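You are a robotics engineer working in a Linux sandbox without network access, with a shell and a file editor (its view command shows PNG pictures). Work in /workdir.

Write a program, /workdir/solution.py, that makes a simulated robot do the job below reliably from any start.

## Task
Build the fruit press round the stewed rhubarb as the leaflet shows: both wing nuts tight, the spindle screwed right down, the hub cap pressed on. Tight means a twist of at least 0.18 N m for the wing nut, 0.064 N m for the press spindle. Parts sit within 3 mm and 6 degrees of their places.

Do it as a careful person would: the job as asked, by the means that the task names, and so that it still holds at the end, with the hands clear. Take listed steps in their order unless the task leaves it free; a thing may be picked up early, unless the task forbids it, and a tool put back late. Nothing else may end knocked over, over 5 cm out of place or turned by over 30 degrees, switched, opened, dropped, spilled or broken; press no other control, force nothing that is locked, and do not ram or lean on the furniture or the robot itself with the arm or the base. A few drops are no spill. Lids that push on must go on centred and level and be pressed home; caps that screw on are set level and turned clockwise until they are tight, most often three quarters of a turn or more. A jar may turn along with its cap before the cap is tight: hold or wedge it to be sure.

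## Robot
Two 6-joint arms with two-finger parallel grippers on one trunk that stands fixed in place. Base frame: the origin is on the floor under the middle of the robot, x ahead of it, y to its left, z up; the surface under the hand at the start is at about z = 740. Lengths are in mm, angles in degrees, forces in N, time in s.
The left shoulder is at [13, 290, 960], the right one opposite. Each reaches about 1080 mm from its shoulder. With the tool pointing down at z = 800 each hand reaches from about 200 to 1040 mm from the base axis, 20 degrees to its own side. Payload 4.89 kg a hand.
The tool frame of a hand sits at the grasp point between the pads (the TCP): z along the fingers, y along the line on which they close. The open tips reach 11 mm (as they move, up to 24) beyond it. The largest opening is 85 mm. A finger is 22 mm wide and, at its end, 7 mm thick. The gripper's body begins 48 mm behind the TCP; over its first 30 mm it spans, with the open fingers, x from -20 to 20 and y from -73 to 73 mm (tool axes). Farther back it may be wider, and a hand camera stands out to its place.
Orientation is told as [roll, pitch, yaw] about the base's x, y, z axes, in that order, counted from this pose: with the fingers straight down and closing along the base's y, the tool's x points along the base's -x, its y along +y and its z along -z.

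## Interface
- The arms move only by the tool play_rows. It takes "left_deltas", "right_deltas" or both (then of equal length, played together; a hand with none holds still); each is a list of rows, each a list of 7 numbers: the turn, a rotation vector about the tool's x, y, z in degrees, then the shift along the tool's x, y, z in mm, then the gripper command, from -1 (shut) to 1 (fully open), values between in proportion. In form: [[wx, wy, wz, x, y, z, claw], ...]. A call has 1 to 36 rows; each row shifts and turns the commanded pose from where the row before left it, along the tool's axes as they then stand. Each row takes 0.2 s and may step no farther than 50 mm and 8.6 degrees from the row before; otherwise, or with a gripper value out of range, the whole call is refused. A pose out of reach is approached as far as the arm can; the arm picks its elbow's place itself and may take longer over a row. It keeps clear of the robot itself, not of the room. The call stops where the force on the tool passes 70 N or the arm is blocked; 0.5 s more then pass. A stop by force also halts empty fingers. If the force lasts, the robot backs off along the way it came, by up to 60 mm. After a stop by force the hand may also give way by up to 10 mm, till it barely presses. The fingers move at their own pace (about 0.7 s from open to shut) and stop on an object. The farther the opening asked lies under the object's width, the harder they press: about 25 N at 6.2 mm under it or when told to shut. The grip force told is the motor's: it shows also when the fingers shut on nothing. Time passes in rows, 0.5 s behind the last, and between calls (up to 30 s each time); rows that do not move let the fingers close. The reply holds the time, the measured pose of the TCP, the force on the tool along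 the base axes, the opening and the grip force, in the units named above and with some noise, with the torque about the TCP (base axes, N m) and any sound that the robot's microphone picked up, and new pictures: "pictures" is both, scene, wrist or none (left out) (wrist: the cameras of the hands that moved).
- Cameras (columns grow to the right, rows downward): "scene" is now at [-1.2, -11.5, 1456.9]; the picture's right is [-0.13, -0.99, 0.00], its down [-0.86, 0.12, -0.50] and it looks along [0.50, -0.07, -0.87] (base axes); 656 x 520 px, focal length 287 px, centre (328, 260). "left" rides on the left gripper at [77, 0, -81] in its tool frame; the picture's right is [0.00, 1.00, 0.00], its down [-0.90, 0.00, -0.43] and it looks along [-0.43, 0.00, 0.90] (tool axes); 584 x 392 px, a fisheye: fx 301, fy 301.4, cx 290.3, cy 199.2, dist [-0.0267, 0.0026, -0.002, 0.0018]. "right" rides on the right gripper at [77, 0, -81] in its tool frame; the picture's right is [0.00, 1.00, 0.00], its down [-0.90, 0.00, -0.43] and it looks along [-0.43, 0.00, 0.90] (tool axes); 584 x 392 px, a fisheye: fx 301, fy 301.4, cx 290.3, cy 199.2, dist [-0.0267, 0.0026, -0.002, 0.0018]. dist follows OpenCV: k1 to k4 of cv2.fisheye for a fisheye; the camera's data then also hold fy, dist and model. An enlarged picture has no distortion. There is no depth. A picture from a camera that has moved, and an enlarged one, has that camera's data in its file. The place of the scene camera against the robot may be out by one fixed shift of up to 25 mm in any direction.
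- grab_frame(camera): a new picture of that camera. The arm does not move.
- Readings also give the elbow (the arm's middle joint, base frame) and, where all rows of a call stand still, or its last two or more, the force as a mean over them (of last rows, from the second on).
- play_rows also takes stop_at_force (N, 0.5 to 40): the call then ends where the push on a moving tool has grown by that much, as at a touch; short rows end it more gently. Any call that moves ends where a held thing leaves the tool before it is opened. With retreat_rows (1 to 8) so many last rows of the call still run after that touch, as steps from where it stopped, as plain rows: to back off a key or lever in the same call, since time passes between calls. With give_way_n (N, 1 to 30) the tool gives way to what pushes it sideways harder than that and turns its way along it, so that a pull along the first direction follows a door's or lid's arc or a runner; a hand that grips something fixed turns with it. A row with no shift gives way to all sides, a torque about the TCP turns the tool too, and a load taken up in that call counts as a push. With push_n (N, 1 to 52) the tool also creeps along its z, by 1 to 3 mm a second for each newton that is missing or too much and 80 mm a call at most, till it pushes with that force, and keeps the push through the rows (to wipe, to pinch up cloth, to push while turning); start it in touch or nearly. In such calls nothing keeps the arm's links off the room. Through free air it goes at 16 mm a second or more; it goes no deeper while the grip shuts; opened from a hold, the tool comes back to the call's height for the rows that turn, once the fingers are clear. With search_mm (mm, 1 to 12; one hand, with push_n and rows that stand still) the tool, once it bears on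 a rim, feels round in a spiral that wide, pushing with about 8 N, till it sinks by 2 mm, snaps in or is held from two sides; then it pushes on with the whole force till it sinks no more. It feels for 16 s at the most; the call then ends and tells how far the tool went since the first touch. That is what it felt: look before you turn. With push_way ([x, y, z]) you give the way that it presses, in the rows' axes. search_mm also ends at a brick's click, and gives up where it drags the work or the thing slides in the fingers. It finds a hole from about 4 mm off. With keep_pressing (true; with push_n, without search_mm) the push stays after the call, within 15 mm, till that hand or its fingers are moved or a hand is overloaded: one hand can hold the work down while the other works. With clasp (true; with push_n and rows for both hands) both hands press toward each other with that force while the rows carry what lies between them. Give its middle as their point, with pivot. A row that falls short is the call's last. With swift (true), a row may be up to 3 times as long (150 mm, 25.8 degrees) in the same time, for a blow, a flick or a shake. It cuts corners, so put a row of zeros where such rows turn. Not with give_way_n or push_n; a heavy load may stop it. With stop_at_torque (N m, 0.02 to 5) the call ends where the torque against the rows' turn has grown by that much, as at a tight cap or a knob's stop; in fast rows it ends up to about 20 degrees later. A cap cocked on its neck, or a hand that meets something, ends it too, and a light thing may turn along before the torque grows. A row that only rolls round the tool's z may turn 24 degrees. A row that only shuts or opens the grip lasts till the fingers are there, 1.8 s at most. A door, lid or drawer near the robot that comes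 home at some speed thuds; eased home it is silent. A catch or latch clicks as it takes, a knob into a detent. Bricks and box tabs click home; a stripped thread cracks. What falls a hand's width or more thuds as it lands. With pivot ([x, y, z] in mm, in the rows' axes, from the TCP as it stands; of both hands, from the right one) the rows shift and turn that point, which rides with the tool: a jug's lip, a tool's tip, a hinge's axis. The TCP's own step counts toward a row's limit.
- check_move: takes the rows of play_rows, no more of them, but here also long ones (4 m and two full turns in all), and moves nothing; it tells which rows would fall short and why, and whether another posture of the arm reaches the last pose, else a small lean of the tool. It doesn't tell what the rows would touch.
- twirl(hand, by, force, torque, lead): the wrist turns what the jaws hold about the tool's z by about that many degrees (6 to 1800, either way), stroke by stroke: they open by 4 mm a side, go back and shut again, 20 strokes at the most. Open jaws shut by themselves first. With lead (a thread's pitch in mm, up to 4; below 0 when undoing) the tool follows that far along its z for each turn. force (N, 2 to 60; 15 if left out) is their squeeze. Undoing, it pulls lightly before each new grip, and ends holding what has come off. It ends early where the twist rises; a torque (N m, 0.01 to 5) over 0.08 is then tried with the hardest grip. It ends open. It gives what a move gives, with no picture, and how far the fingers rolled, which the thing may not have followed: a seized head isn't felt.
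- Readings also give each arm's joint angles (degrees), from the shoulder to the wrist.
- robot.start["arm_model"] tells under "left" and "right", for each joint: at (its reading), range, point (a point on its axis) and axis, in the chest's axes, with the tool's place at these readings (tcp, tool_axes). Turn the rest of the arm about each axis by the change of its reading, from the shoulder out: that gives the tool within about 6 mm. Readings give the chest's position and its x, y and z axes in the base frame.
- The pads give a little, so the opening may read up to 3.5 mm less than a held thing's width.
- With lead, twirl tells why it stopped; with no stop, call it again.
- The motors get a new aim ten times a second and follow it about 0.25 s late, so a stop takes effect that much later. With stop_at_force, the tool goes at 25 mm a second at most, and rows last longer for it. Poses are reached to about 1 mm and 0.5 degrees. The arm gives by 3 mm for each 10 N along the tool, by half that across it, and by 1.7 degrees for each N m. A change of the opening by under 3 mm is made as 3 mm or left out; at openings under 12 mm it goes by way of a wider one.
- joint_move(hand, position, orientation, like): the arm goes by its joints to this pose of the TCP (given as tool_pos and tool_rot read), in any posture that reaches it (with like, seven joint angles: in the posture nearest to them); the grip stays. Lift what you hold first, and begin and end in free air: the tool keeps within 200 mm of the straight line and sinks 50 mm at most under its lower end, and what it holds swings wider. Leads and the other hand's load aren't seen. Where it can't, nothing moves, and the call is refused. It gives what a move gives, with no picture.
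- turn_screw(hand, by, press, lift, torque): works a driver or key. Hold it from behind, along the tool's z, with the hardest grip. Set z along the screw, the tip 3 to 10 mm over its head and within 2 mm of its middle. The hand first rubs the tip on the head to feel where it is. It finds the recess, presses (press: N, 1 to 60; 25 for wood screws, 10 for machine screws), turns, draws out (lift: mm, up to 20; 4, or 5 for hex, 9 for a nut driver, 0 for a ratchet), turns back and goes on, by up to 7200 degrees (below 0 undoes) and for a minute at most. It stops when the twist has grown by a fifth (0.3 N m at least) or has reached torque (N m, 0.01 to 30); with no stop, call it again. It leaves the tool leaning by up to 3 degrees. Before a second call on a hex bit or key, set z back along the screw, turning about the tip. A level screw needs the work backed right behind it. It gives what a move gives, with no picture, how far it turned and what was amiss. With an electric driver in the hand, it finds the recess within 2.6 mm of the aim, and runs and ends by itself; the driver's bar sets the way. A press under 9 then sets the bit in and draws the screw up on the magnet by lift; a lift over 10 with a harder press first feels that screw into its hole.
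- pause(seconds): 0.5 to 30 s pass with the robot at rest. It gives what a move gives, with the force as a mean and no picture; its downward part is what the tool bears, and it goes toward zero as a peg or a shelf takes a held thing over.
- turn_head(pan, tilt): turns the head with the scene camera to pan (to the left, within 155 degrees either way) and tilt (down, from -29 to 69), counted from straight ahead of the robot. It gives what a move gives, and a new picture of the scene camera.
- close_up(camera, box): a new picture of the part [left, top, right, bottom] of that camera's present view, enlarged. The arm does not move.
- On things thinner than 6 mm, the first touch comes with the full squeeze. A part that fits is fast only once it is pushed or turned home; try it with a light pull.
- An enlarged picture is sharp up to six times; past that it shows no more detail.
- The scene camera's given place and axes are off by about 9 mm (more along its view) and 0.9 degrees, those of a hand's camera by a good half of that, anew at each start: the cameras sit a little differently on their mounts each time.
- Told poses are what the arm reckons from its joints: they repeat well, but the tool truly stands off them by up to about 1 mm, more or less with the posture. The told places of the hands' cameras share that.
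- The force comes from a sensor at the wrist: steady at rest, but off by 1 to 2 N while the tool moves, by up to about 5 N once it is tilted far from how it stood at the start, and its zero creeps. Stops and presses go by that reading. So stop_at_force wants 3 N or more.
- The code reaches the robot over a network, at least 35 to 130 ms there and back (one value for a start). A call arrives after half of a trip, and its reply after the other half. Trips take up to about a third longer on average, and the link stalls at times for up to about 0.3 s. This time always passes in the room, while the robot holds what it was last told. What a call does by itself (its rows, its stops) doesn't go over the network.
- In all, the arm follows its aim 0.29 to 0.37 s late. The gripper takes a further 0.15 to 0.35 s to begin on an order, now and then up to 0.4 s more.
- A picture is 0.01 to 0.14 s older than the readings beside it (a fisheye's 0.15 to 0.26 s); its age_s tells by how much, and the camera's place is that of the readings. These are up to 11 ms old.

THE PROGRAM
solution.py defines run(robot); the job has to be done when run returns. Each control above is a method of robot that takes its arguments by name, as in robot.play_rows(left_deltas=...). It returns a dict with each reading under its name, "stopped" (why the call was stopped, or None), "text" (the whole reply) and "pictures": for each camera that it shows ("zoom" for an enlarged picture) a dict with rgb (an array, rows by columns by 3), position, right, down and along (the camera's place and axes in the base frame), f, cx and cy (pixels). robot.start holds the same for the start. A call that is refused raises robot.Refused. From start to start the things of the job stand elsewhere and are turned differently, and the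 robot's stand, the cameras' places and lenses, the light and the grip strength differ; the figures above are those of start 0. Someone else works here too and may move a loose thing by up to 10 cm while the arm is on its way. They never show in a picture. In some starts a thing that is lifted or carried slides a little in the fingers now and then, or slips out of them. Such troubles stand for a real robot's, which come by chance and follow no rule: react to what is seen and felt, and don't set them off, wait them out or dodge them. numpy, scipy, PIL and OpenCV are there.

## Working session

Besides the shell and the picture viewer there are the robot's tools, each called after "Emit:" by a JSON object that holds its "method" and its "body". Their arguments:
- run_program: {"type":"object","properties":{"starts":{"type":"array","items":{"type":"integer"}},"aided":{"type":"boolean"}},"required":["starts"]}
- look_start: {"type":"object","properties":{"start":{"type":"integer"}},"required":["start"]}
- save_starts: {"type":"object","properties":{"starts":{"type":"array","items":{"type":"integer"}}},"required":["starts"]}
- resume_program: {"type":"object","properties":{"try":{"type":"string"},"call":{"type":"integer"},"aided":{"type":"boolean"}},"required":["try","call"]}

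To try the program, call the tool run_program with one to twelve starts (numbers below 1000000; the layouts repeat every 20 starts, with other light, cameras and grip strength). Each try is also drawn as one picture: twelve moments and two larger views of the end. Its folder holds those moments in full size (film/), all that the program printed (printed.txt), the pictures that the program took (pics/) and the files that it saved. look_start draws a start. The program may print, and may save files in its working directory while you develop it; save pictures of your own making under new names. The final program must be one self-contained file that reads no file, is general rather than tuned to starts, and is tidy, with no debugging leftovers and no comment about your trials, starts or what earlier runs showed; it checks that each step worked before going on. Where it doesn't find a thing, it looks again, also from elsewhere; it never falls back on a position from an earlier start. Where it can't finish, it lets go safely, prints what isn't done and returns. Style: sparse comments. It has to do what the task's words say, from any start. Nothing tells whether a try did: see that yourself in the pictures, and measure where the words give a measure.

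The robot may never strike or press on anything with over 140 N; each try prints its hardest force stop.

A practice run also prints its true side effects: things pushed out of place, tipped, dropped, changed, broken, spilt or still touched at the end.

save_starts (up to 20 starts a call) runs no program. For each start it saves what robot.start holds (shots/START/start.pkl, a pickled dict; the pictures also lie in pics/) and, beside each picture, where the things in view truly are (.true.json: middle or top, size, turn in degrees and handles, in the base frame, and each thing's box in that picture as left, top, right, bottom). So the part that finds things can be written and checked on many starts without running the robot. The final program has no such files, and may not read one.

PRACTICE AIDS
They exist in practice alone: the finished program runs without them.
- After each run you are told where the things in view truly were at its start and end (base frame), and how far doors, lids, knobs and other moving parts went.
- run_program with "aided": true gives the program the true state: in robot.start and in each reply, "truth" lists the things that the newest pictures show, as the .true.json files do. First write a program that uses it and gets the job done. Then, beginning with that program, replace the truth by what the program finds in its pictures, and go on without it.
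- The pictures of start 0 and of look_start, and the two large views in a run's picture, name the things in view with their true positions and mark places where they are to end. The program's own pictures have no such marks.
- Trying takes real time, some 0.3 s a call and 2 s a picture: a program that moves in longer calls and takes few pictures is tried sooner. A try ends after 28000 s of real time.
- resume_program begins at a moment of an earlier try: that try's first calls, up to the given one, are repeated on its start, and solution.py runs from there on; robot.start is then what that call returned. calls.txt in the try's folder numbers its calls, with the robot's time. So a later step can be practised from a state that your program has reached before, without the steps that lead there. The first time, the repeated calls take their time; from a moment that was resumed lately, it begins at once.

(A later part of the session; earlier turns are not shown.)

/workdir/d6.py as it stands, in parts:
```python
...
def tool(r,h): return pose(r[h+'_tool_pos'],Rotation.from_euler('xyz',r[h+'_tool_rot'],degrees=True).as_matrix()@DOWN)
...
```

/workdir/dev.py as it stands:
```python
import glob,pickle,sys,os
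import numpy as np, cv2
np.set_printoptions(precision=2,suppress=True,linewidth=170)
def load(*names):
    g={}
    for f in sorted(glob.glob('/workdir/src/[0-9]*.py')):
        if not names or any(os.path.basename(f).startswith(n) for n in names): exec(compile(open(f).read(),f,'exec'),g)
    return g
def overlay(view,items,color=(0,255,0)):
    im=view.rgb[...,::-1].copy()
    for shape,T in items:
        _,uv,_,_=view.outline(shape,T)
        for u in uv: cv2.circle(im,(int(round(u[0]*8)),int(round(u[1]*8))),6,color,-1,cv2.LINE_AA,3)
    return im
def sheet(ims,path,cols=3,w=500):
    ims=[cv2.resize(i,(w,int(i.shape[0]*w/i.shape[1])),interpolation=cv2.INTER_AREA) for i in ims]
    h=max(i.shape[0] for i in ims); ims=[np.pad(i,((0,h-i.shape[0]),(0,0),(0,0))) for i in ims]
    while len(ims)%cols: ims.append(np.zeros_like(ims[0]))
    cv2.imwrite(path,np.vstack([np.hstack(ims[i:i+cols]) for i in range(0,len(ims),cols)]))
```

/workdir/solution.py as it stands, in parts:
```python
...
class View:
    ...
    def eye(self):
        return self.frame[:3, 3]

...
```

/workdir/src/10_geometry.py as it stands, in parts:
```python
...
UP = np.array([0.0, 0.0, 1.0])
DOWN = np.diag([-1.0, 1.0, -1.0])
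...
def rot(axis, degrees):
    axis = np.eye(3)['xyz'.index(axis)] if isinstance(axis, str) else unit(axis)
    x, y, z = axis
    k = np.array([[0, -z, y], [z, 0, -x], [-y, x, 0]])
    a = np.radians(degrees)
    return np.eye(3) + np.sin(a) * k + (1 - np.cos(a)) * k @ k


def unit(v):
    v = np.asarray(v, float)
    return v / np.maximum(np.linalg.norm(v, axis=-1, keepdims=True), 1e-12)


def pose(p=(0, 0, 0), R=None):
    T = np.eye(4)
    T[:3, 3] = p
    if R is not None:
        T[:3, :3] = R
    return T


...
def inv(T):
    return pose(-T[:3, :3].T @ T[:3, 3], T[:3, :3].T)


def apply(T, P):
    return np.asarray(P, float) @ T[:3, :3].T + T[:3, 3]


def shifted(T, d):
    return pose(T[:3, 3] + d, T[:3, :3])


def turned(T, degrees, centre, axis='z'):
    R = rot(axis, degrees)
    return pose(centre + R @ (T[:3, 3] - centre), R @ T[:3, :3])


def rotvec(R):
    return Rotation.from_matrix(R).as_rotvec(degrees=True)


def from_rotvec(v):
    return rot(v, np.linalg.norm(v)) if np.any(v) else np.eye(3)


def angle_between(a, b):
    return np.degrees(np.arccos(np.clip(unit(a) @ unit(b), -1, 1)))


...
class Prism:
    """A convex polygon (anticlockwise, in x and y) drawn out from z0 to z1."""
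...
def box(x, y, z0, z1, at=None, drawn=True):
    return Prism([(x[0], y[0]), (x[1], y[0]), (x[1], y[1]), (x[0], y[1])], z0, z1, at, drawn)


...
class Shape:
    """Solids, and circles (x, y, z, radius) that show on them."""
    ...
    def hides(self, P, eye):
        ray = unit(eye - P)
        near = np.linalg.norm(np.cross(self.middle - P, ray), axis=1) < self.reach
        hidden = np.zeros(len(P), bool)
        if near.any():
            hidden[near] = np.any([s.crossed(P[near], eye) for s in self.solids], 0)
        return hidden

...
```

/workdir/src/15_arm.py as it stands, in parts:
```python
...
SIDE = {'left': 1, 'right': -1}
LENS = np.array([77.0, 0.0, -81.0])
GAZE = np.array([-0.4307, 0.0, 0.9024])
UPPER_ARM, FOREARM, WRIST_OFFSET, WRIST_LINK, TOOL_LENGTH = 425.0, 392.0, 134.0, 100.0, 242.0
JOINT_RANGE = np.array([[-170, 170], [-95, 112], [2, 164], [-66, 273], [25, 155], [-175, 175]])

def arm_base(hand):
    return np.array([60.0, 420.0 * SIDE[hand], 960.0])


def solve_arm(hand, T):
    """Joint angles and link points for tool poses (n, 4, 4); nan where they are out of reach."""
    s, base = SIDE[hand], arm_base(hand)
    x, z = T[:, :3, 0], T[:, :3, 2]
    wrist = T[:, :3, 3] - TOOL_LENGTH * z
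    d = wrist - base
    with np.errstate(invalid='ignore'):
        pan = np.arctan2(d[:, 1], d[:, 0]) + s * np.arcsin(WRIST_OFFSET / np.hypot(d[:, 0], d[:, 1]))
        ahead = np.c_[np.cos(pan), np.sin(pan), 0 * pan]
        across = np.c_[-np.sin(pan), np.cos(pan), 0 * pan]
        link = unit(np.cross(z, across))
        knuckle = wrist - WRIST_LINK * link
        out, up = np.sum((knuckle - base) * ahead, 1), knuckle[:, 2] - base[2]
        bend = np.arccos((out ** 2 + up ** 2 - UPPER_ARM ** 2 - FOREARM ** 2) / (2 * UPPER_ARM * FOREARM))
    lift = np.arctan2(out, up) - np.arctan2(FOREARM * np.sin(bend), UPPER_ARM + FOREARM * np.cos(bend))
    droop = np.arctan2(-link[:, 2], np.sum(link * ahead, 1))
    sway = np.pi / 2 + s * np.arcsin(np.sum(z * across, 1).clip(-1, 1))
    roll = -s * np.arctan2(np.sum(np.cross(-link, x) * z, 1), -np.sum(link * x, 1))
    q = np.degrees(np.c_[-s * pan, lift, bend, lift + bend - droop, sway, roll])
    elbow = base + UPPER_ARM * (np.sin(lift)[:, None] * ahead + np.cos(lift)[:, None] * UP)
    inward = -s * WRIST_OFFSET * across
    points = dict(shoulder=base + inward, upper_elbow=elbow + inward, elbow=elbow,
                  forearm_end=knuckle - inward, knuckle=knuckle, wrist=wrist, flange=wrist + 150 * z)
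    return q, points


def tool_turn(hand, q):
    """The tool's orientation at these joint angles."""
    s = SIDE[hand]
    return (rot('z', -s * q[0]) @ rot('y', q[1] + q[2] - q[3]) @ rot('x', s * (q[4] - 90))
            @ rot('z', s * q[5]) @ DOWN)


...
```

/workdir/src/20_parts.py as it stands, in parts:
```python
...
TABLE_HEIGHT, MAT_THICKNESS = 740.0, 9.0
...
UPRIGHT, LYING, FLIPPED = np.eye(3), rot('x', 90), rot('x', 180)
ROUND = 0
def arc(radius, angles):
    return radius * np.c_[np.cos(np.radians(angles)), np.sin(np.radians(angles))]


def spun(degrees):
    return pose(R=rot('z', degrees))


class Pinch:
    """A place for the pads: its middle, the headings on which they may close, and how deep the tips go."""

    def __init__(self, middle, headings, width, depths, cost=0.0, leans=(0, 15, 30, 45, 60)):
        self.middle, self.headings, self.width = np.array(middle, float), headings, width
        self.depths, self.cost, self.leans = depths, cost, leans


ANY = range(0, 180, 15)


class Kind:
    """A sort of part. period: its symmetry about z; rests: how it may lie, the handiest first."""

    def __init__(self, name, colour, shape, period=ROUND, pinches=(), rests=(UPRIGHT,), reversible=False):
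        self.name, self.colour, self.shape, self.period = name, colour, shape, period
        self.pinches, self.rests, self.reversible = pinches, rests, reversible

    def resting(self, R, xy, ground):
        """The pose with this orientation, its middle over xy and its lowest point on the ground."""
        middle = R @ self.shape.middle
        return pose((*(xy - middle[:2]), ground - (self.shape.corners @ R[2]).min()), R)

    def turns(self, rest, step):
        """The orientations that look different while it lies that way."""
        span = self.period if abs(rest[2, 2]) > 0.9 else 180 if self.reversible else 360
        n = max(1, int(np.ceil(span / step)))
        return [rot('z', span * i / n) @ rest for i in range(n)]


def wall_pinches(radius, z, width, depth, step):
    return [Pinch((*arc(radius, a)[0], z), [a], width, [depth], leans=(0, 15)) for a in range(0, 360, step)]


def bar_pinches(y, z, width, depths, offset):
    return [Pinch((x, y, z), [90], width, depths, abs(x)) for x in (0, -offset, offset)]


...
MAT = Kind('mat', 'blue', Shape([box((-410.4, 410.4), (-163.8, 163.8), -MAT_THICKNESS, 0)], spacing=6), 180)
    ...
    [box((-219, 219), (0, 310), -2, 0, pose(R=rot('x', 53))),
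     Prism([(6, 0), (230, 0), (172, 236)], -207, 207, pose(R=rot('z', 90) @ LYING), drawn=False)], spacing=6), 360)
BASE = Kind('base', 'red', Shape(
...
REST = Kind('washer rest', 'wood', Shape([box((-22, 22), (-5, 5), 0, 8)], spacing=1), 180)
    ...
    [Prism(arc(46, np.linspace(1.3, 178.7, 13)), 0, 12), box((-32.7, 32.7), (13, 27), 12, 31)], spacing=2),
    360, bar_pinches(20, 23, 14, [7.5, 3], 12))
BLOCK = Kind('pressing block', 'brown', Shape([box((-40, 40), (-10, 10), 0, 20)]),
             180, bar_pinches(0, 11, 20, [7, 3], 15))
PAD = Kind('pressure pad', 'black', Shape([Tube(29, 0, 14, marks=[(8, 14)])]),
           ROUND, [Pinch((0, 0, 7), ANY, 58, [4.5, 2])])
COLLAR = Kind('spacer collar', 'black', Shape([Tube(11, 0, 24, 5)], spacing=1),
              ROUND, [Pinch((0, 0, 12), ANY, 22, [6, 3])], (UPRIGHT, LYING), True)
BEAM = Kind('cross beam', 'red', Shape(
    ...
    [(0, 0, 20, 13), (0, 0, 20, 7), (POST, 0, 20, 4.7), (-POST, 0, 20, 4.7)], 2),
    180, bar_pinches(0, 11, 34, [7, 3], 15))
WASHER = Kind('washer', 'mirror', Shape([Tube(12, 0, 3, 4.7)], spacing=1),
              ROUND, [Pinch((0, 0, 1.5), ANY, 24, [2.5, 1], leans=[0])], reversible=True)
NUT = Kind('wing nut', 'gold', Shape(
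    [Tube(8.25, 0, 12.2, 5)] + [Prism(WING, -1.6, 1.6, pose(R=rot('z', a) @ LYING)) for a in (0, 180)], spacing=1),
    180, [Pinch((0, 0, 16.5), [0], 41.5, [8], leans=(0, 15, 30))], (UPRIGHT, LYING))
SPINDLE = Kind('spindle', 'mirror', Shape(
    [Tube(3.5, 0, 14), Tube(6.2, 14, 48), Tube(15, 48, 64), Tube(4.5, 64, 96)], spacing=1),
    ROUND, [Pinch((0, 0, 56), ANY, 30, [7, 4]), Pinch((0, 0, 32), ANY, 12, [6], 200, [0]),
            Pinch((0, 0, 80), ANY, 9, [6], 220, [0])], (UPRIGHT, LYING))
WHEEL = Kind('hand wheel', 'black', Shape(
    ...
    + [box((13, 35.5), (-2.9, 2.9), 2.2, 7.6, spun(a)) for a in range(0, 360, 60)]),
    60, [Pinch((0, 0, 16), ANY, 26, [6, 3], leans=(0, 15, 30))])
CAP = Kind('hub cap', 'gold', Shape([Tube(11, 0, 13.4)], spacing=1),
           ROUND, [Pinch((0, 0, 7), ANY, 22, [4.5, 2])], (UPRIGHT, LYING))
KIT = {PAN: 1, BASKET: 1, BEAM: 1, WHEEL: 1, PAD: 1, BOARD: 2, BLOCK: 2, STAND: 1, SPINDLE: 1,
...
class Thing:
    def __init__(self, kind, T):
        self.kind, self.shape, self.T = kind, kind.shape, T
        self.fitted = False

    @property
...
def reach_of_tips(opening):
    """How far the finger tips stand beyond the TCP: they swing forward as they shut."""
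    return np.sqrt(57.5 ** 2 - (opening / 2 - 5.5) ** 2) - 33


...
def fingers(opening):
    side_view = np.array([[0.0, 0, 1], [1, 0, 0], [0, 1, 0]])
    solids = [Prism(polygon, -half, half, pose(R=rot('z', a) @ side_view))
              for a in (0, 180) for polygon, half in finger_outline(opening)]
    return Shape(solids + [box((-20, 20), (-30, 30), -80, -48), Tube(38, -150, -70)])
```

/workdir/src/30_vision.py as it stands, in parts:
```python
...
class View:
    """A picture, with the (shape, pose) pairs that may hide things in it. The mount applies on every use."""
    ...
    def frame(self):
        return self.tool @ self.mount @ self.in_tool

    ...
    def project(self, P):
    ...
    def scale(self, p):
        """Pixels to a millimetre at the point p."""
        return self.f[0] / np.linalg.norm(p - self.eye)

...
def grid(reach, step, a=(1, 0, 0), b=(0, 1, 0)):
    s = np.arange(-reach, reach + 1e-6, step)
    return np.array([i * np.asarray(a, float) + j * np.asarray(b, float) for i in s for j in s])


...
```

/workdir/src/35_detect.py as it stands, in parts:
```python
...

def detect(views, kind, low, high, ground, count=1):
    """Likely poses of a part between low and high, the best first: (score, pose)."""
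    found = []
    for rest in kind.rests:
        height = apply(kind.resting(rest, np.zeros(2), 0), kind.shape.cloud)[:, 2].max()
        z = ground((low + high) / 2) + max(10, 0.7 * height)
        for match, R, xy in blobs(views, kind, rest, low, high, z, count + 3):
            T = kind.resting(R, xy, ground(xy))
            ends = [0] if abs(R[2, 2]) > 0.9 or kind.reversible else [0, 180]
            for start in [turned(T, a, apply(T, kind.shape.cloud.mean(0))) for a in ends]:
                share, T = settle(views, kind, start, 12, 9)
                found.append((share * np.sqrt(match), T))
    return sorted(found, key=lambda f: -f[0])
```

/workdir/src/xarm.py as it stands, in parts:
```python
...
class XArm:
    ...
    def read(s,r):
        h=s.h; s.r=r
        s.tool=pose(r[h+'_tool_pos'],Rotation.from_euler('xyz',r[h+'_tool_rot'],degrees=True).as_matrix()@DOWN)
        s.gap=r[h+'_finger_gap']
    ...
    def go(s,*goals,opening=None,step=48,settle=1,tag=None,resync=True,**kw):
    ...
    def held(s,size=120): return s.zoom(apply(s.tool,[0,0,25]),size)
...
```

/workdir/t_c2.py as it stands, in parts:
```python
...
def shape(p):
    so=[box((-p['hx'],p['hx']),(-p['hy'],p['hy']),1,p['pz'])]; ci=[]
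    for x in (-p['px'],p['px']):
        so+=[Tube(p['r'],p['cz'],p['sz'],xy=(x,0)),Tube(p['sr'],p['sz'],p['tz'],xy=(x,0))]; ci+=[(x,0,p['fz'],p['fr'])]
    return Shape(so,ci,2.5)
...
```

```bash
cd /workdir; python3 - <<'E'
s=open('src/15_arm.py').read()
a=s.index('def tool_turn'); 
s=s[:a]+'''def tool_pose(hand, q):
    """The tool's pose at these joint angles."""
    s = SIDE[hand]
    droop, pan = q[1] + q[2] - q[3], rot('z', -s * q[0])
    wrist = (UPPER_ARM * rot('y', q[1])[:, 2] + FOREARM * rot('y', q[1] + q[2])[:, 2]
             + WRIST_LINK * rot('y', droop)[:, 0] - (0, s * WRIST_OFFSET, 0))
    R = pan @ rot('y', droop) @ rot('x', s * (q[4] - 90)) @ rot('z', s * q[5]) @ DOWN
    return pose(arm_base(hand) + pan @ wrist + TOOL_LENGTH * R[:, 2], R)


def segment_distance(P, a, b):
    ab = b - a
    t = (np.sum((P - a) * ab, -1) / np.sum(ab * ab, -1)).clip(0, 1)
    return np.linalg.norm(P - a - t[..., None] * ab, axis=-1)


def within_reach(hand, T):
    """Which of the tool poses the arm takes without meeting a joint's end or its own upper arm."""
    q, points = solve_arm(hand, T)
    fine = np.all((q >= JOINT_RANGE[:, 0]) & (q <= JOINT_RANGE[:, 1]), 1)
    for P, room in ((points['wrist'], 235), (T[:, :3, 3], 170), (T[:, :3, 3] + T[:, :3, :3] @ LENS, 125)):
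        fine &= segment_distance(P, points['shoulder'], points['upper_elbow']) > room
    return fine


@functools.lru_cache(None)
def hand_spheres(opening):
    """The gripper and its camera as spheres (x, y, z, radius) in the tool's frame."""
    y, z = opening / 2, reach_of_tips(opening)
    knuckle = np.array([52 + opening / 12, -65 - opening / 3.5])
    finger = [(x, y + 3.5, z - back, 3.5) for x in (-7.5, 0, 7.5) for back in (3.5, 9, 15, 22, 30)]
    finger += [(x, y + out, z - 0.5, 0.5) for x in (-10.5, 10.5) for out in (0.5, 6.5)]
    finger += [(x, y + out, z - back, 8) for x in (-6, 6) for out, back in ((7, 33), (15, 43), (24, 52))]
    finger += [(x, *point, 14) for x in (-8, 8) for point in (knuckle, (knuckle + (y + 20, z - 56)) / 2)]
    body = [(0, side, -67, 21) for side in (-20, 0, 20)] + [(0, 0, -back, 43) for back in (100, 130, 160)]
    body += [(-45, side, -back, 24) for side in (-15, 15) for back in (95, 120)]
    body += [(55, 0, -100, 22), (84, -10, -88, 22), (84, 10, -88, 22)]
    return np.array(finger + [(x, -y, z, r) for x, y, z, r in finger] + body)


def arm_spheres(hand, T, opening):
    """Middles (n, m, 3) and radii of spheres that cover the hand, the wrist and the forearm."""
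    local, p = hand_spheres(round(opening)), solve_arm(hand, T)[1]
    links = [(p['wrist'] + 45 * T[:, :3, 2], 48), (p['wrist'], 62), ((p['wrist'] + p['knuckle']) / 2, 50),
             (p['knuckle'], 62), ((p['knuckle'] + p['forearm_end']) / 2, 50), (p['forearm_end'], 62)]
    links += [(p['forearm_end'] + share * (p['elbow'] - p['forearm_end']), 55) for share in (0.2, 0.4, 0.6)]
    middles = np.concatenate([spread(T, local[:, :3]), np.stack([P for P, _ in links], 1)], 1)
    return middles, np.r_[local[:, 3], [radius for _, radius in links]]
'''
s=s.replace("JOINT_RANGE = np.array([[-170, 170], [-95, 112], [2, 164], [-66, 273], [25, 155], [-175, 175]])","JOINT_RANGE = np.array([[-170, 170], [-95, 112], [15, 156], [-66, 273], [30, 150], [-172, 172]])")
s=s.replace("""forearm_end=knuckle - inward, knuckle=knuckle, wrist=wrist, flange=wrist + 150 * z)""","""forearm_end=knuckle - inward, knuckle=knuckle, wrist=wrist)""")
open('src/15_arm.py','w').write(s)
s=open('src/10_geometry.py').read()
s=s.replace('''def shifted(T, d):
    return pose(T[:3, 3] + d, T[:3, :3])
''','''def spread(T, P):
    """The points as each of the poses (n, 4, 4) carries them."""
    return P @ T[:, :3, :3].transpose(0, 2, 1) + T[:, None, :3, 3]


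def shifted(T, d):
    T = np.array(T, float)
    T[..., :3, 3] += d
    return T


def backed(T, distance):
    return T @ pose((0, 0, -distance))


def apart(A, B):
    """The distance and the angle between two poses."""
    cosine = (np.trace(A[:3, :3].T @ B[:3, :3]) - 1) / 2
    return np.linalg.norm(A[:3, 3] - B[:3, 3]), np.degrees(np.arccos(np.clip(cosine, -1, 1)))
''')
open('src/10_geometry.py','w').write(s)
E
cat > t_body2.py <<'E'
from dev import *
globals().update(load('10','15','20'))
import re
rng=np.random.default_rng(0)
for h in SIDE:
    q=np.array([10,20,100,110,70,40.]); T=tool_pose(h,q); print(solve_arm(h,T[None])[0])
c=pickle.load(open('runs/008_start0/checks.pkl','rb'))
T=np.array([pose(p,R) for _,p,R,t in c]); ok=np.array([t.startswith('every') for *_,t in c]); w=within_reach('right',T)
print('good accepted',(ok&w).sum(),'good rejected',(ok&~w).sum(),'bad accepted',(~ok&w).sum(),'bad rejected',(~ok&~w).sum())
for i in np.where(~ok&w)[0]:
    P,r=arm_spheres('right',T[i:i+1],85); P=P[0]; low=P[:,2]-r<785
    print(T[i,:3,3].round(),T[i,:3,2].round(1),'minx low',(P[low,0]-r[low]).min().round() if low.any() else None,c[i][3][28:130])
print('good: min x of low spheres')
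out=[]
for i in np.where(ok)[0]:
    P,r=arm_spheres('right',T[i:i+1],85); P=P[0]; low=P[:,2]-r<785
    if low.any(): k=np.argmin(np.where(low,P[:,0]-r,1e9)); out.append((P[k,0]-r[k],*P[k],r[k]))
print(np.array(sorted(out)[:15]))
E
python3 t_body2.py | cut -c1-220
```

```text
[[ 10.  20. 100. 110.  70.  40.]]
[[ 10.  20. 100. 110.  70.  40.]]
good accepted 303 good rejected 80 bad accepted 35 bad rejected 482
[ 168. -117.  804.] [-0.1  0.2 -1. ] minx low None  row 2 (row 2: the arm would meet the robot's body; short by 135.0 mm and 0.0 degrees; no clear postur
[ 127. -178.  931.] [-0.5  0.1 -0.9] minx low None  row 1, 2 (row 1: joint 6 at its end (1 is at the shoulder); short by 79.0 mm and 30.0 degrees; anothe
[ 185. -143.  788.] [-0.1 -0.2 -1. ] minx low 155.0  row 2 (row 2: the arm would meet the robot's body; short by 23.0 mm and 0.0 degrees; no clear posture
[ 105. -228.  779.] [-0.5 -0.3 -0.8] minx low 129.0  row 1, 2 (row 1: the arm would meet the robot's body; short by 26.0 mm and 7.0 degrees; no clear post
[ 376. -472.  940.] [ 0.1 -0.6 -0.8] minx low None  row 1, 2 (row 1: joint 6 at its end (1 is at the shoulder); short by 12.0 mm and 10.0 degrees; anothe
[ 150. -199.  801.] [-0.2 -0.7 -0.7] minx low 141.0  row 2 (row 2: the arm would meet the robot's body; short by 61.0 mm and 0.0 degrees; no clear posture
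[ 222. -584.  803.] [-0.2  0.7 -0.7] minx low 181.0  row 1, 2 (row 1: joint 6 at its end (1 is at the shoulder); short by 111.0 mm and 40.0 degrees; anoth
[ 216. -324.  763.] [-0.2 -0.7 -0.7] minx low 151.0  row 2 (row 2: the arm would meet the robot's body; short by 17.0 mm and 0.0 degrees; no clear posture
[ 103. -212.  798.] [ 0.1 -0.5 -0.9] minx low 125.0  row 1, 2 (row 1: the arm would meet the robot's body; short by 16.0 mm and 5.0 degrees; no clear post
[ 190. -293.  767.] [-0.3 -0.4 -0.9] minx low 140.0  row 2 (row 2: the arm would meet the robot's body; short by 36.0 mm and 0.0 degrees; no clear posture
[ 160. -163.  761.] [-0.7 -0.2 -0.7] minx low 119.0  row 2 (row 2: the arm would meet the robot's body; short by 123.0 mm and 0.0 degrees; no clear postur
[ 129. -279.  775.] [-0.3 -0.5 -0.8] minx low 88.0  row 2 (row 2: the arm would meet the robot's body; short by 182.0 mm and 0.0 degrees; no clear postur
[ 164. -141.  789.] [-0.5 -0.3 -0.8] minx low 174.0  row 2 (row 2: the arm would meet the robot's body; short by 52.0 mm and 0.0 degrees; no clear posture
[ 187. -180.  782.] [-0.5  0.4 -0.8] minx low 142.0  row 2 (row 2: the arm would meet the robot's body; short by 56.0 mm and 0.0 degrees; no clear posture
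[ 331. -549.  776.] [ 0.  0. -1.] minx low 317.0  row 1, 2 (row 1: joint 6 at its end (1 is at the shoulder); short by 71.0 mm and 37.0 degrees; anothe
[ 138. -217.  793.] [ 0.4 -0.5 -0.8] minx low 112.0  row 1, 2 (row 1: joint 6 at its end (1 is at the shoulder); short by 122.0 mm and 50.0 degrees; no cl
[ 152. -110.  777.] [ 0.  0. -1.] minx low 101.0  row 1, 2 (row 1: the arm would meet the robot's body; short by 25.0 mm and 4.0 degrees; no clear post
[ 192. -563.  803.] [-0.7  0.2 -0.7] minx low 206.0  row 1, 2 (row 1: joint 6 at its end (1 is at the shoulder); short by 30.0 mm and 11.0 degrees; anothe
[ 305. -638.  901.] [ 0.  0. -1.] minx low None  row 1, 2 (row 1: joint 6 at its end (1 is at the shoulder); short by 102.0 mm and 40.0 degrees; anoth
[ 200. -122.  793.] [ 0.2 -0.3 -0.9] minx low 151.0  row 2 (row 2: the arm would meet the robot's body; short by 55.0 mm and 0.0 degrees; no clear posture
[124. -98. 815.] [-0.  -0.6 -0.8] minx low 143.0  row 1, 2 (row 1: the arm would meet the other arm; short by 9.0 mm and 2.0 degrees; no clear posture 
[ 121. -126.  795.] [ 0.  0. -1.] minx low 81.0  row 1, 2 (row 1: the arm would meet the robot's body; short by 57.0 mm and 15.0 degrees; no clear pos
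[ 244. -596.  993.] [-0.1  0.  -1. ] minx low None  row 1, 2 (row 1: joint 6 at its end (1 is at the shoulder); short by 72.0 mm and 27.0 degrees; anothe
[ 196. -567.  780.] [-0.3  0.3 -0.9] minx low 206.0  row 2 (row 2: the arm would meet the robot's body; short by 6.0 mm and 0.0 degrees; no clear posture 
[ 284. -648.  760.] [-0.   0.4 -0.9] minx low 269.0  row 1, 2 (row 1: joint 6 at its end (1 is at the shoulder); short by 166.0 mm and 62.0 degrees; anoth
[ 143. -229.  788.] [-0.6 -0.3 -0.7] minx low 150.0  row 2 (row 2: the arm would meet the robot's body; short by 33.0 mm and 0.0 degrees; no clear posture
[ 140. -135.  758.] [-0.2 -0.5 -0.9] minx low 85.0  row 1, 2 (row 1: the arm would meet the robot's body; short by 44.0 mm and 5.0 degrees; no clear post
[ 159. -209.  784.] [-0.4 -0.5 -0.7] minx low 111.0  row 2 (row 2: the arm would meet the robot's body; short by 131.0 mm and 0.0 degrees; no clear postur
[ 175. -129.  918.] [ 0. -0. -1.] minx low None  row 1, 2 (row 1: joint 6 at its end (1 is at the shoulder); short by 112.0 mm and 43.0 degrees; anoth
[ 132. -118.  817.] [ 0.3 -0.7 -0.7] minx low None  row 1, 2 (row 1: the arm would meet the other arm; short by 61.0 mm and 8.0 degrees; no clear posture
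[ 153. -117.  770.] [ 0.  0. -1.] minx low 95.0  row 1, 2 (row 1: the arm would meet the robot's body; short by 21.0 mm and 3.0 degrees; no clear post
[ 138. -132.  761.] [-0. -0. -1.] minx low 82.0  row 1, 2 (row 1: the arm would meet the robot's body; short by 55.0 mm and 7.0 degrees; no clear post
[ 337. -592.  784.] [-0.3 -0.3 -0.9] minx low 335.0  row 1, 2 (row 1: joint 6 at its end (1 is at the shoulder); short by 47.0 mm and 19.0 degrees; anothe
[ 148. -125.  779.] [ 0. -0. -1.] minx low 97.0  row 1, 2 (row 1: the arm would meet the robot's body; short by 32.0 mm and 5.0 degrees; no clear post
[ 204. -134.  769.] [ 0.  0. -1.] minx low 152.0  row 2 (row 2: the arm would meet the robot's body; short by 31.0 mm and 0.0 degrees; no clear posture
good: min x of low spheres
[[ 124.73  146.73 -708.14  801.88   22.  ]
 [ 163.95  167.45 -381.25  785.89    3.5 ]
 [ 171.88  172.38 -507.9   774.64    0.5 ]
 [ 173.21  173.71 -230.91  777.6     0.5 ]
 [ 173.43  173.93 -255.37  776.54    0.5 ]
 [ 175.37  175.87 -164.99  772.4     0.5 ]
 [ 179.94  180.44 -174.34  775.69    0.5 ]
 [ 182.8   204.8  -684.66  805.59   22.  ]
 [ 187.14  187.64 -170.62  765.3     0.5 ]
 [ 187.64  188.14 -338.82  765.92    0.5 ]
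 [ 188.77  189.27 -194.74  784.7     0.5 ]
 [ 192.6   200.6  -639.83  792.52    8.  ]
 [ 193.98  197.48 -292.41  787.91    3.5 ]
 [ 194.64  195.14 -164.7   781.47    0.5 ]
 [ 200.05  203.55 -362.17  787.77    3.5 ]]
```

```bash
cd /workdir; python3 - <<'E'
s=open('src/20_parts.py').read()
def rep(a,b):
    global s
    assert a in s,a
    s=s.replace(a,b)
rep('''class Pinch:
    """A place for the pads: its middle, the headings on which they may close, and how deep the tips go."""

    def __init__(self, middle, headings, width, depths, cost=0.0, leans=(0, 15, 30, 45, 60)):
        self.middle, self.headings, self.width = np.array(middle, float), headings, width
        self.depths, self.cost, self.leans = depths, cost, leans
''','''class Pinch:
    """A place for the pads: its middle, the headings on which they may close, and how deep the tips go.

    A rough one serves only to move the part to a better place.
    """

    def __init__(self, middle, headings, width, depths, cost=0.0, leans=(0, 12, 24, 36, 48, 60), rough=False):
        self.middle, self.headings, self.width = np.array(middle, float), headings, width
        self.depths, self.cost, self.leans, self.rough = depths, cost, leans, rough
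''')
rep('''    """A sort of part. period: its symmetry about z; rests: how it may lie, the handiest first."""

    def __init__(self, name, colour, shape, period=ROUND, pinches=(), rests=(UPRIGHT,), reversible=False):''',
'''    """A sort of part. period: its symmetry about z; rests: how it may be found lying."""

    def __init__(self, name, colour, shape, period=ROUND, pinches=(), rests=(UPRIGHT,), reversible=False):''')
rep('''        return [rot('z', span * i / n) @ rest for i in range(n)]
''','''        return [rot('z', span * i / n) @ rest for i in range(n)]

    def flipped(self, T):
        return T @ turned(np.eye(4), 180, self.shape.middle, 'x')

    def likenesses(self, T, step=15):
        """The poses in which the part looks as it does at T."""
        ways = [T, self.flipped(T)] if self.reversible else [T]
        return np.array([way @ spun(a) for way in ways for a in range(0, 360, self.period or step)])
''')
rep("[Pinch((*arc(radius, a)[0], z), [a], width, [depth], leans=(0, 15))","[Pinch((*arc(radius, a)[0], z), [a], width, [depth], leans=(0, 12))")
rep('''     Prism([(6, 0), (230, 0), (172, 236)], -207, 207,''','''     Prism([(6, 0), (245, 0), (190, 244)], -219, 219,''')
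rep("bar_pinches(20, 23, 14, [7.5, 3], 12)","bar_pinches(20, 23, 14, (7, 5, 3), 12)")
rep("bar_pinches(0, 11, 20, [7, 3], 15)","bar_pinches(0, 11, 20, (7, 5, 3), 15)")
rep("[Pinch((0, 0, 7), ANY, 58, [4.5, 2])]","[Pinch((0, 0, 7), ANY, 58, (4.5, 3, 1.5))]")
rep("[Pinch((0, 0, 12), ANY, 22, [6, 3])]","[Pinch((0, 0, 12), ANY, 22, (7, 5, 3))]")
rep("bar_pinches(0, 11, 34, [7, 3], 15)","bar_pinches(0, 11, 34, (7, 5, 3), 15)")
rep("[Pinch((0, 0, 1.5), ANY, 24, [2.5, 1], leans=[0])]","[Pinch((0, 0, 1.5), ANY, 24, (3, 1.5, 0.5), leans=[0])]")
rep('''    180, [Pinch((0, 0, 16.5), [0], 41.5, [8], leans=(0, 15, 30))], (UPRIGHT, LYING))''',
'''    180, [Pinch((0, 0, 17), [0], 41.5, (8.5, 7.5, 6, 4.5, 3), leans=(0, 12, 24))], (UPRIGHT, LYING, rot('x', 127)))''')
rep('''    ROUND, [Pinch((0, 0, 56), ANY, 30, [7, 4]), Pinch((0, 0, 32), ANY, 12, [6], 200, [0]),
            Pinch((0, 0, 80), ANY, 9, [6], 220, [0])], (UPRIGHT, LYING))''',
'''    ROUND, [Pinch((0, 0, 56), ANY, 30, (7, 5, 3)), Pinch((0, 0, 34), ANY, 12, (6, 4), 20, (0, 24), True),
            Pinch((0, 0, 78), ANY, 9, (6, 4), 40, (0, 24), True)], (UPRIGHT, LYING))''')
rep("[Pinch((0, 0, 16), ANY, 26, [6, 3], leans=(0, 15, 30))]","[Pinch((0, 0, 16), ANY, 26, (6, 4.5, 3), leans=(0, 12, 24))]")
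rep("[Pinch((0, 0, 7), ANY, 22, [4.5, 2])]","[Pinch((0, 0, 7), ANY, 22, (4.5, 3, 1.5))]")
rep('''    def __init__(self, kind, T):
        self.kind, self.shape, self.T = kind, kind.shape, T
        self.fitted = False
''','''    def __init__(self, kind, T):
        self.kind, self.shape, self.T = kind, kind.shape, T
        self.fitted = False
''')
open('src/20_parts.py','w').write(s)
s=open('src/35_detect.py').read()
rep('''def detect(views, kind, low, high, ground, count=1):''','''def detect(views, kind, low, high, level, ground, count=1):''')
rep('''        z = ground((low + high) / 2) + max(10, 0.7 * height)
''','''        z = level + max(10, 0.7 * height)
''')
open('src/35_detect.py','w').write(s)
E
cat > src/40_bench.py <<'E'


# ---------------------------------------------------------------- the bench

class Trouble(Exception):
    """Something went wrong that a new look may mend."""


def slab(x, y, z):
    return Thing(Kind('room', None, Shape([box(x, y, *z)])), np.eye(4))


def clearance(points, radii, things):
    """For each set of spheres (n, m, 3), the gap to the nearest of the things, up to 50 mm."""
    gaps = np.full(points.shape[:2], 50.0)
    radii = np.broadcast_to(radii, gaps.shape)
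    for thing in things:
        corners = apply(thing.T, thing.shape.corners)
        outside = np.maximum(corners.min(0) - points, points - corners.max(0)).max(-1)
        near = outside - radii < gaps.min(1, keepdims=True)
        if near.any():
            gaps[near] = np.minimum(gaps[near], thing.distance(points[near]) - radii[near])
    return gaps.min(1)


class Bench:
    """What is known of the table and of the things on it."""

    def __init__(self):
        self.floor = [slab((-300, 1500), (-1500, 1500), (0, TABLE_HEIGHT))]
        self.room = [slab((-300, 165), (-650, 650), (0, 785))]
        self.unseen = [slab((165, 1500), (-1500, 1500), (0, 990))]
        self.things = []
        self.base = self.mat = None

    @property
    def level(self):
        return self.mat.T[2, 3]

    def all_of(self, kind):
        return [thing for thing in self.things if thing.kind is kind]

    def others(self, *left_out):
        return [thing for thing in self.things if thing not in left_out]

    def obstacles(self, *left_out):
        return self.others(*left_out) + self.room + self.unseen

    def ground(self, xy):
        """The height of what a loose part would rest on there."""
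        line = np.c_[np.tile(xy, (220, 1)), self.level + np.arange(-20, 200)]
        carriers = self.floor + [thing for thing in self.things if thing.fitted or thing.kind is REST]
        return line[np.min([thing.distance(line) for thing in carriers], 0) < 0.5, 2].max()

    def on_mat(self, xy, margin):
        local = apply(inv(self.mat.T), np.r_[xy, self.level])
        return np.all(np.abs(local[:2]) < MAT.shape.corners.max(0)[:2] - margin)

    def free_spots(self, thing):
        """Places on the mat with room for the thing and the hand, the roomiest and nearest first."""
        spots = apply(self.mat.T, grid(400, 25))
        spots = np.array([p for p in spots if self.on_mat(p[:2], thing.shape.reach + 10)])
        room = clearance(spots[:, None] + 5 * UP, thing.shape.reach, self.obstacles(thing))
        cramped = sum((380 - np.linalg.norm((spots - arm_base(hand))[:, :2], axis=1)).clip(0) for hand in SIDE)
        cost = np.linalg.norm(spots - thing.middle, axis=1) + 3 * cramped - 6 * room
        return [spots[i] for i in np.argsort(cost) if room[i] > 12]
E
cat > src/50_arm.py <<'E'


# ---------------------------------------------------------------- moving

OPEN_WIDE, SHUT = 85, 0
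TRANSIT_GAP = 22


def rows_along(path, opening, step=48.0, turn=8.3):
    """Rows that lead from the first of the poses through the others."""
    rows = []
    for A, B in zip(path, path[1:]):
        D = inv(A) @ B
        spin, shift = rotvec(D[:3, :3]), D[:3, 3]
        n = int(np.ceil(max(1, np.linalg.norm(shift) / step, np.linalg.norm(spin) / turn)))
        rows += [[*spin / n, *shift @ from_rotvec(spin * i / n) / n, claw(opening)] for i in range(n)]
    return rows


def claw(opening):
    return np.clip(opening / 42.5 - 1, -1, 1)


def straight(A, B, step):
    """Poses from A to B, which are turned alike, at most a step apart."""
    n = int(np.ceil(apart(A, B)[0] / step))
    return [A + (B - A) * i / n for i in range(1, n + 1)]


def by_joints(hand, A, B, step, turn):
    """Poses from A to B on the way that turns all joints evenly."""
    a, b = solve_arm(hand, np.array([A, B]))[0]
    n = 4
    for _ in range(2):
        path = [tool_pose(hand, a + (b - a) * i / n) for i in range(n + 1)]
        longest = np.max([apart(*leg) for leg in zip(path, path[1:])], 0)
        n = int(np.ceil(n * max(longest[0] / step, longest[1] / turn, 1e-3)))
    return [tool_pose(hand, a + (b - a) * i / n) for i in range(1, n + 1)]


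def viewpoint(p, distance, yaw, tilt):
    """The tool's pose from which its camera looks at p, that many degrees from straight down."""
    R = rot('z', yaw) @ rot('y', angle_between(GAZE, UP) - tilt) @ DOWN
    return pose(p - R @ (distance * GAZE + LENS), R)


class Arm:
    def __init__(self, robot, hand, bench):
        self.robot, self.hand, self.bench = robot, hand, bench
        self.read(robot.start)
        self.aim, self.opening = self.tool, OPEN_WIDE
        self.mount = np.eye(4)
        self.camera = View(robot.start['pictures'][hand], self.tool, self.mount)
        self.base = None
        self.held = self.hold = self.width = None

    def read(self, reply):
        turn = Rotation.from_euler('xyz', reply[f'{self.hand}_tool_rot'], degrees=True)
        self.tool = pose(reply[f'{self.hand}_tool_pos'], turn.as_matrix() @ DOWN)
        self.gap = reply[f'{self.hand}_finger_gap']
        self.force = np.array(reply[f'{self.hand}_ft_force'])
        self.twist = -np.array(reply[f'{self.hand}_torque']) @ self.tool[:3, 2]

    def play(self, rows, **options):
        """Plays the rows and tells whether a stop that was asked for ended them."""
        for i in range(0, len(rows), 36):
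            deltas = np.array(rows[i:i + 36], float).tolist()
            reply = self.robot.play_rows(**{f'{self.hand}_deltas': deltas}, **options)
            self.read(reply)
            if reply['stopped']:
                if options and 'limit' not in reply['stopped']:
                    return True
                self.aim = self.tool
                raise Trouble(reply['stopped'])
        return False

    def still(self, count):
        return [[0] * 6 + [claw(self.opening)]] * count

    def follow(self, path, step=48.0, settle=1):
        self.play(rows_along([self.aim, *path], self.opening, step) + self.still(settle))
        self.aim = path[-1]
        distance, angle = apart(self.tool, self.aim)
        if distance > 6 or angle > 3:
            self.aim = self.tool
            raise Trouble('the arm fell short')

    def trim(self, T):
        """A short move in free air that also takes out the arm's lag."""
        self.aim = self.tool
        self.follow([T], 14, 2)

    def touch(self, T, force, step=4.0):
        """Goes straight toward T until it bears on something; tells how far short it ended."""
        way = unit(T[:3, 3] - self.aim[:3, 3])
        stopped = self.play(rows_along([self.aim, T], self.opening, step), stop_at_force=force)
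        short = (T[:3, 3] - self.tool[:3, 3]) @ way
        self.aim = shifted(T, -short * way) if stopped else T
        return short

    def grip(self, opening):
        self.opening = opening
        self.play(self.still(1))

    def rest(self, seconds=0.5):
        self.read(self.robot.pause(seconds=seconds))

    def look(self, p, size):
        """An enlarged picture of a field that wide round the point p."""
        camera = self.camera
        camera.tool = self.tool
        middle, half = camera.project(p), size * camera.scale(p) / 2
        frame = np.r_[np.maximum(middle - half, 0), np.minimum(middle + half, camera.size)]
        if np.any(frame[2:] - frame[:2] < 20):
            raise Trouble('the camera is turned away')
        picture = self.robot.close_up(camera=self.hand, box=frame.tolist())['pictures']['zoom']
        return View(picture, self.tool, self.mount, [(fingers(round(self.gap)), self.tool)])

    def gaps(self, T, things, opening=None):
        """The gap between the arm and the things at each of the tool's poses."""
        return clearance(*arm_spheres(self.hand, T, self.gap if opening is None else opening), things)

    def travel(self, T):
        """How far the joints are from each of the tool's poses."""
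        q = solve_arm(self.hand, np.concatenate([self.aim[None], T]))[0]
        return np.abs(q[1:] - q[0]) @ (1, 1, 1, 0.7, 0.7, 0.4)

    def path_gaps(self, path):
        T = np.array(path)
        if not within_reach(self.hand, T).all():
            return np.full(len(T), -np.inf)
        things = self.bench.obstacles(self.held) + self.bench.floor
        gaps = self.gaps(T, things)
        if self.held:
            gaps = np.minimum(gaps, clearance(spread(T @ self.hold, self.held.shape.cloud), 0, things))
        return gaps

    def exits(self, T):
        """Poses above or behind T that a straight move reaches without coming nearer to anything."""
        gap = self.path_gaps([T])[0]
        found = [(T, 0.0, gap)]
        for way in [UP] if T[2, 2] < -0.98 else [UP, -T[:3, 2]]:
            for length in range(20, 341, 20):
                far = shifted(T, length * way)
                gaps = self.path_gaps([shifted(far, -10 * way), far])
                if gaps.min() < min(gap - 1.5, 8) or np.isinf(gaps[0]):
                    break
                if gaps[1] > TRANSIT_GAP:
                    found.append((far, length, gaps[1]))
        return found

    def routes(self, goal):
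        """Clear ways to the goal, the shortest first, as the poses where the sweep begins and ends."""
        pairs = itertools.product(self.exits(self.aim), self.exits(goal))
        pairs = sorted(pairs, key=lambda p: p[0][1] + p[1][1] + 1.5 * apart(p[0][0], p[1][0])[0])
        for (A, _, first), (B, _, last) in pairs:
            distance, angle = apart(A, B)
            needed = min(first, last, TRANSIT_GAP) - 1.5 if distance + 3 * angle < 90 else TRANSIT_GAP
            if min(first, last) > max(needed, 0) and all(
                    self.path_gaps(by_joints(self.hand, A, B, *steps)).min() > needed
                    for steps in ((70, 25), (14, 6))):
                yield A, B

    def allows(self, path):
        rows = rows_along([self.aim, *path], self.opening, 1e4, 1e4)
        reply = self.robot.check_move(**{f'{self.hand}_deltas': np.array(rows, float).tolist()})
        return 'short' not in reply['text']

    def move(self, goal, onward=(), speed=1.0):
        """Goes to the goal round what is known, if the onward poses can be reached from there."""
        if not within_reach(self.hand, self.aim[None])[0]:
            self.regain_reach()
        for A, B in itertools.islice(self.routes(goal), 3):
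            if self.allows([A, *by_joints(self.hand, A, B, 120, 30), goal, *onward]):
                near = goal + (B - goal) * min(1, 45 / max(apart(B, goal)[0], 1))
                path = straight(self.aim, A, 48 * speed) + [A] + by_joints(self.hand, A, B, 44 * speed, 7.5 * speed)
                self.follow(path + [B] + straight(B, near, 48 * speed) + straight(near, goal, 15), settle=2)
                return True
        return False

    def regain_reach(self):
        options = [shifted(self.aim @ spun(a), d) for a in (0, -8, 8) for d in ((0, 0, 5), (8, 0, 10), (20, 0, 20))]
        for T in options:
            if within_reach(self.hand, T[None])[0]:
                return self.follow([T], 14)

    def visit(self, p, distance, tilts, seen=None):
        """Brings the camera to look at p at one of the tilts, from a side where the thing seen is not hidden."""
        choices = list(itertools.product((0, 40, 90), range(-180, 180, 20), range(len(tilts))))
        T = np.array([viewpoint(p, distance + more, yaw, tilts[k]) for more, yaw, k in choices])
        cost = self.travel(T) + [2.5 * more + 60 * k for more, _, k in choices]
        usable = np.flatnonzero(within_reach(self.hand, T))
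        usable = usable[self.gaps(T[usable], self.bench.obstacles() + self.bench.floor) > TRANSIT_GAP + 2]
        usable = usable[np.argsort(cost[usable])][:40]
        if seen:
            points = apply(seen.T, seen.shape.corners[::3] + 0.5 * UP)
            for i in usable:
                hidden = [other.shape.hides(apply(inv(other.T), points), apply(inv(other.T) @ T[i], LENS))
                          for other in self.bench.others(seen)]
                cost[i] += 500 * np.any(hidden, 0).mean()
        if not any(self.move(T[i]) for i in usable[np.argsort(cost[usable])][:6]):
            raise Trouble('there is no place to look from')

    def park(self):
        s = SIDE[self.hand]
        home = pose((380, 700 * s, 1100), rot('z', 45 * s) @ DOWN)
        if apart(self.aim, home)[0] > 5 and not self.move(home):
            raise Trouble(f'the {self.hand} arm has no way out')
E
```

```text
(no output)
```

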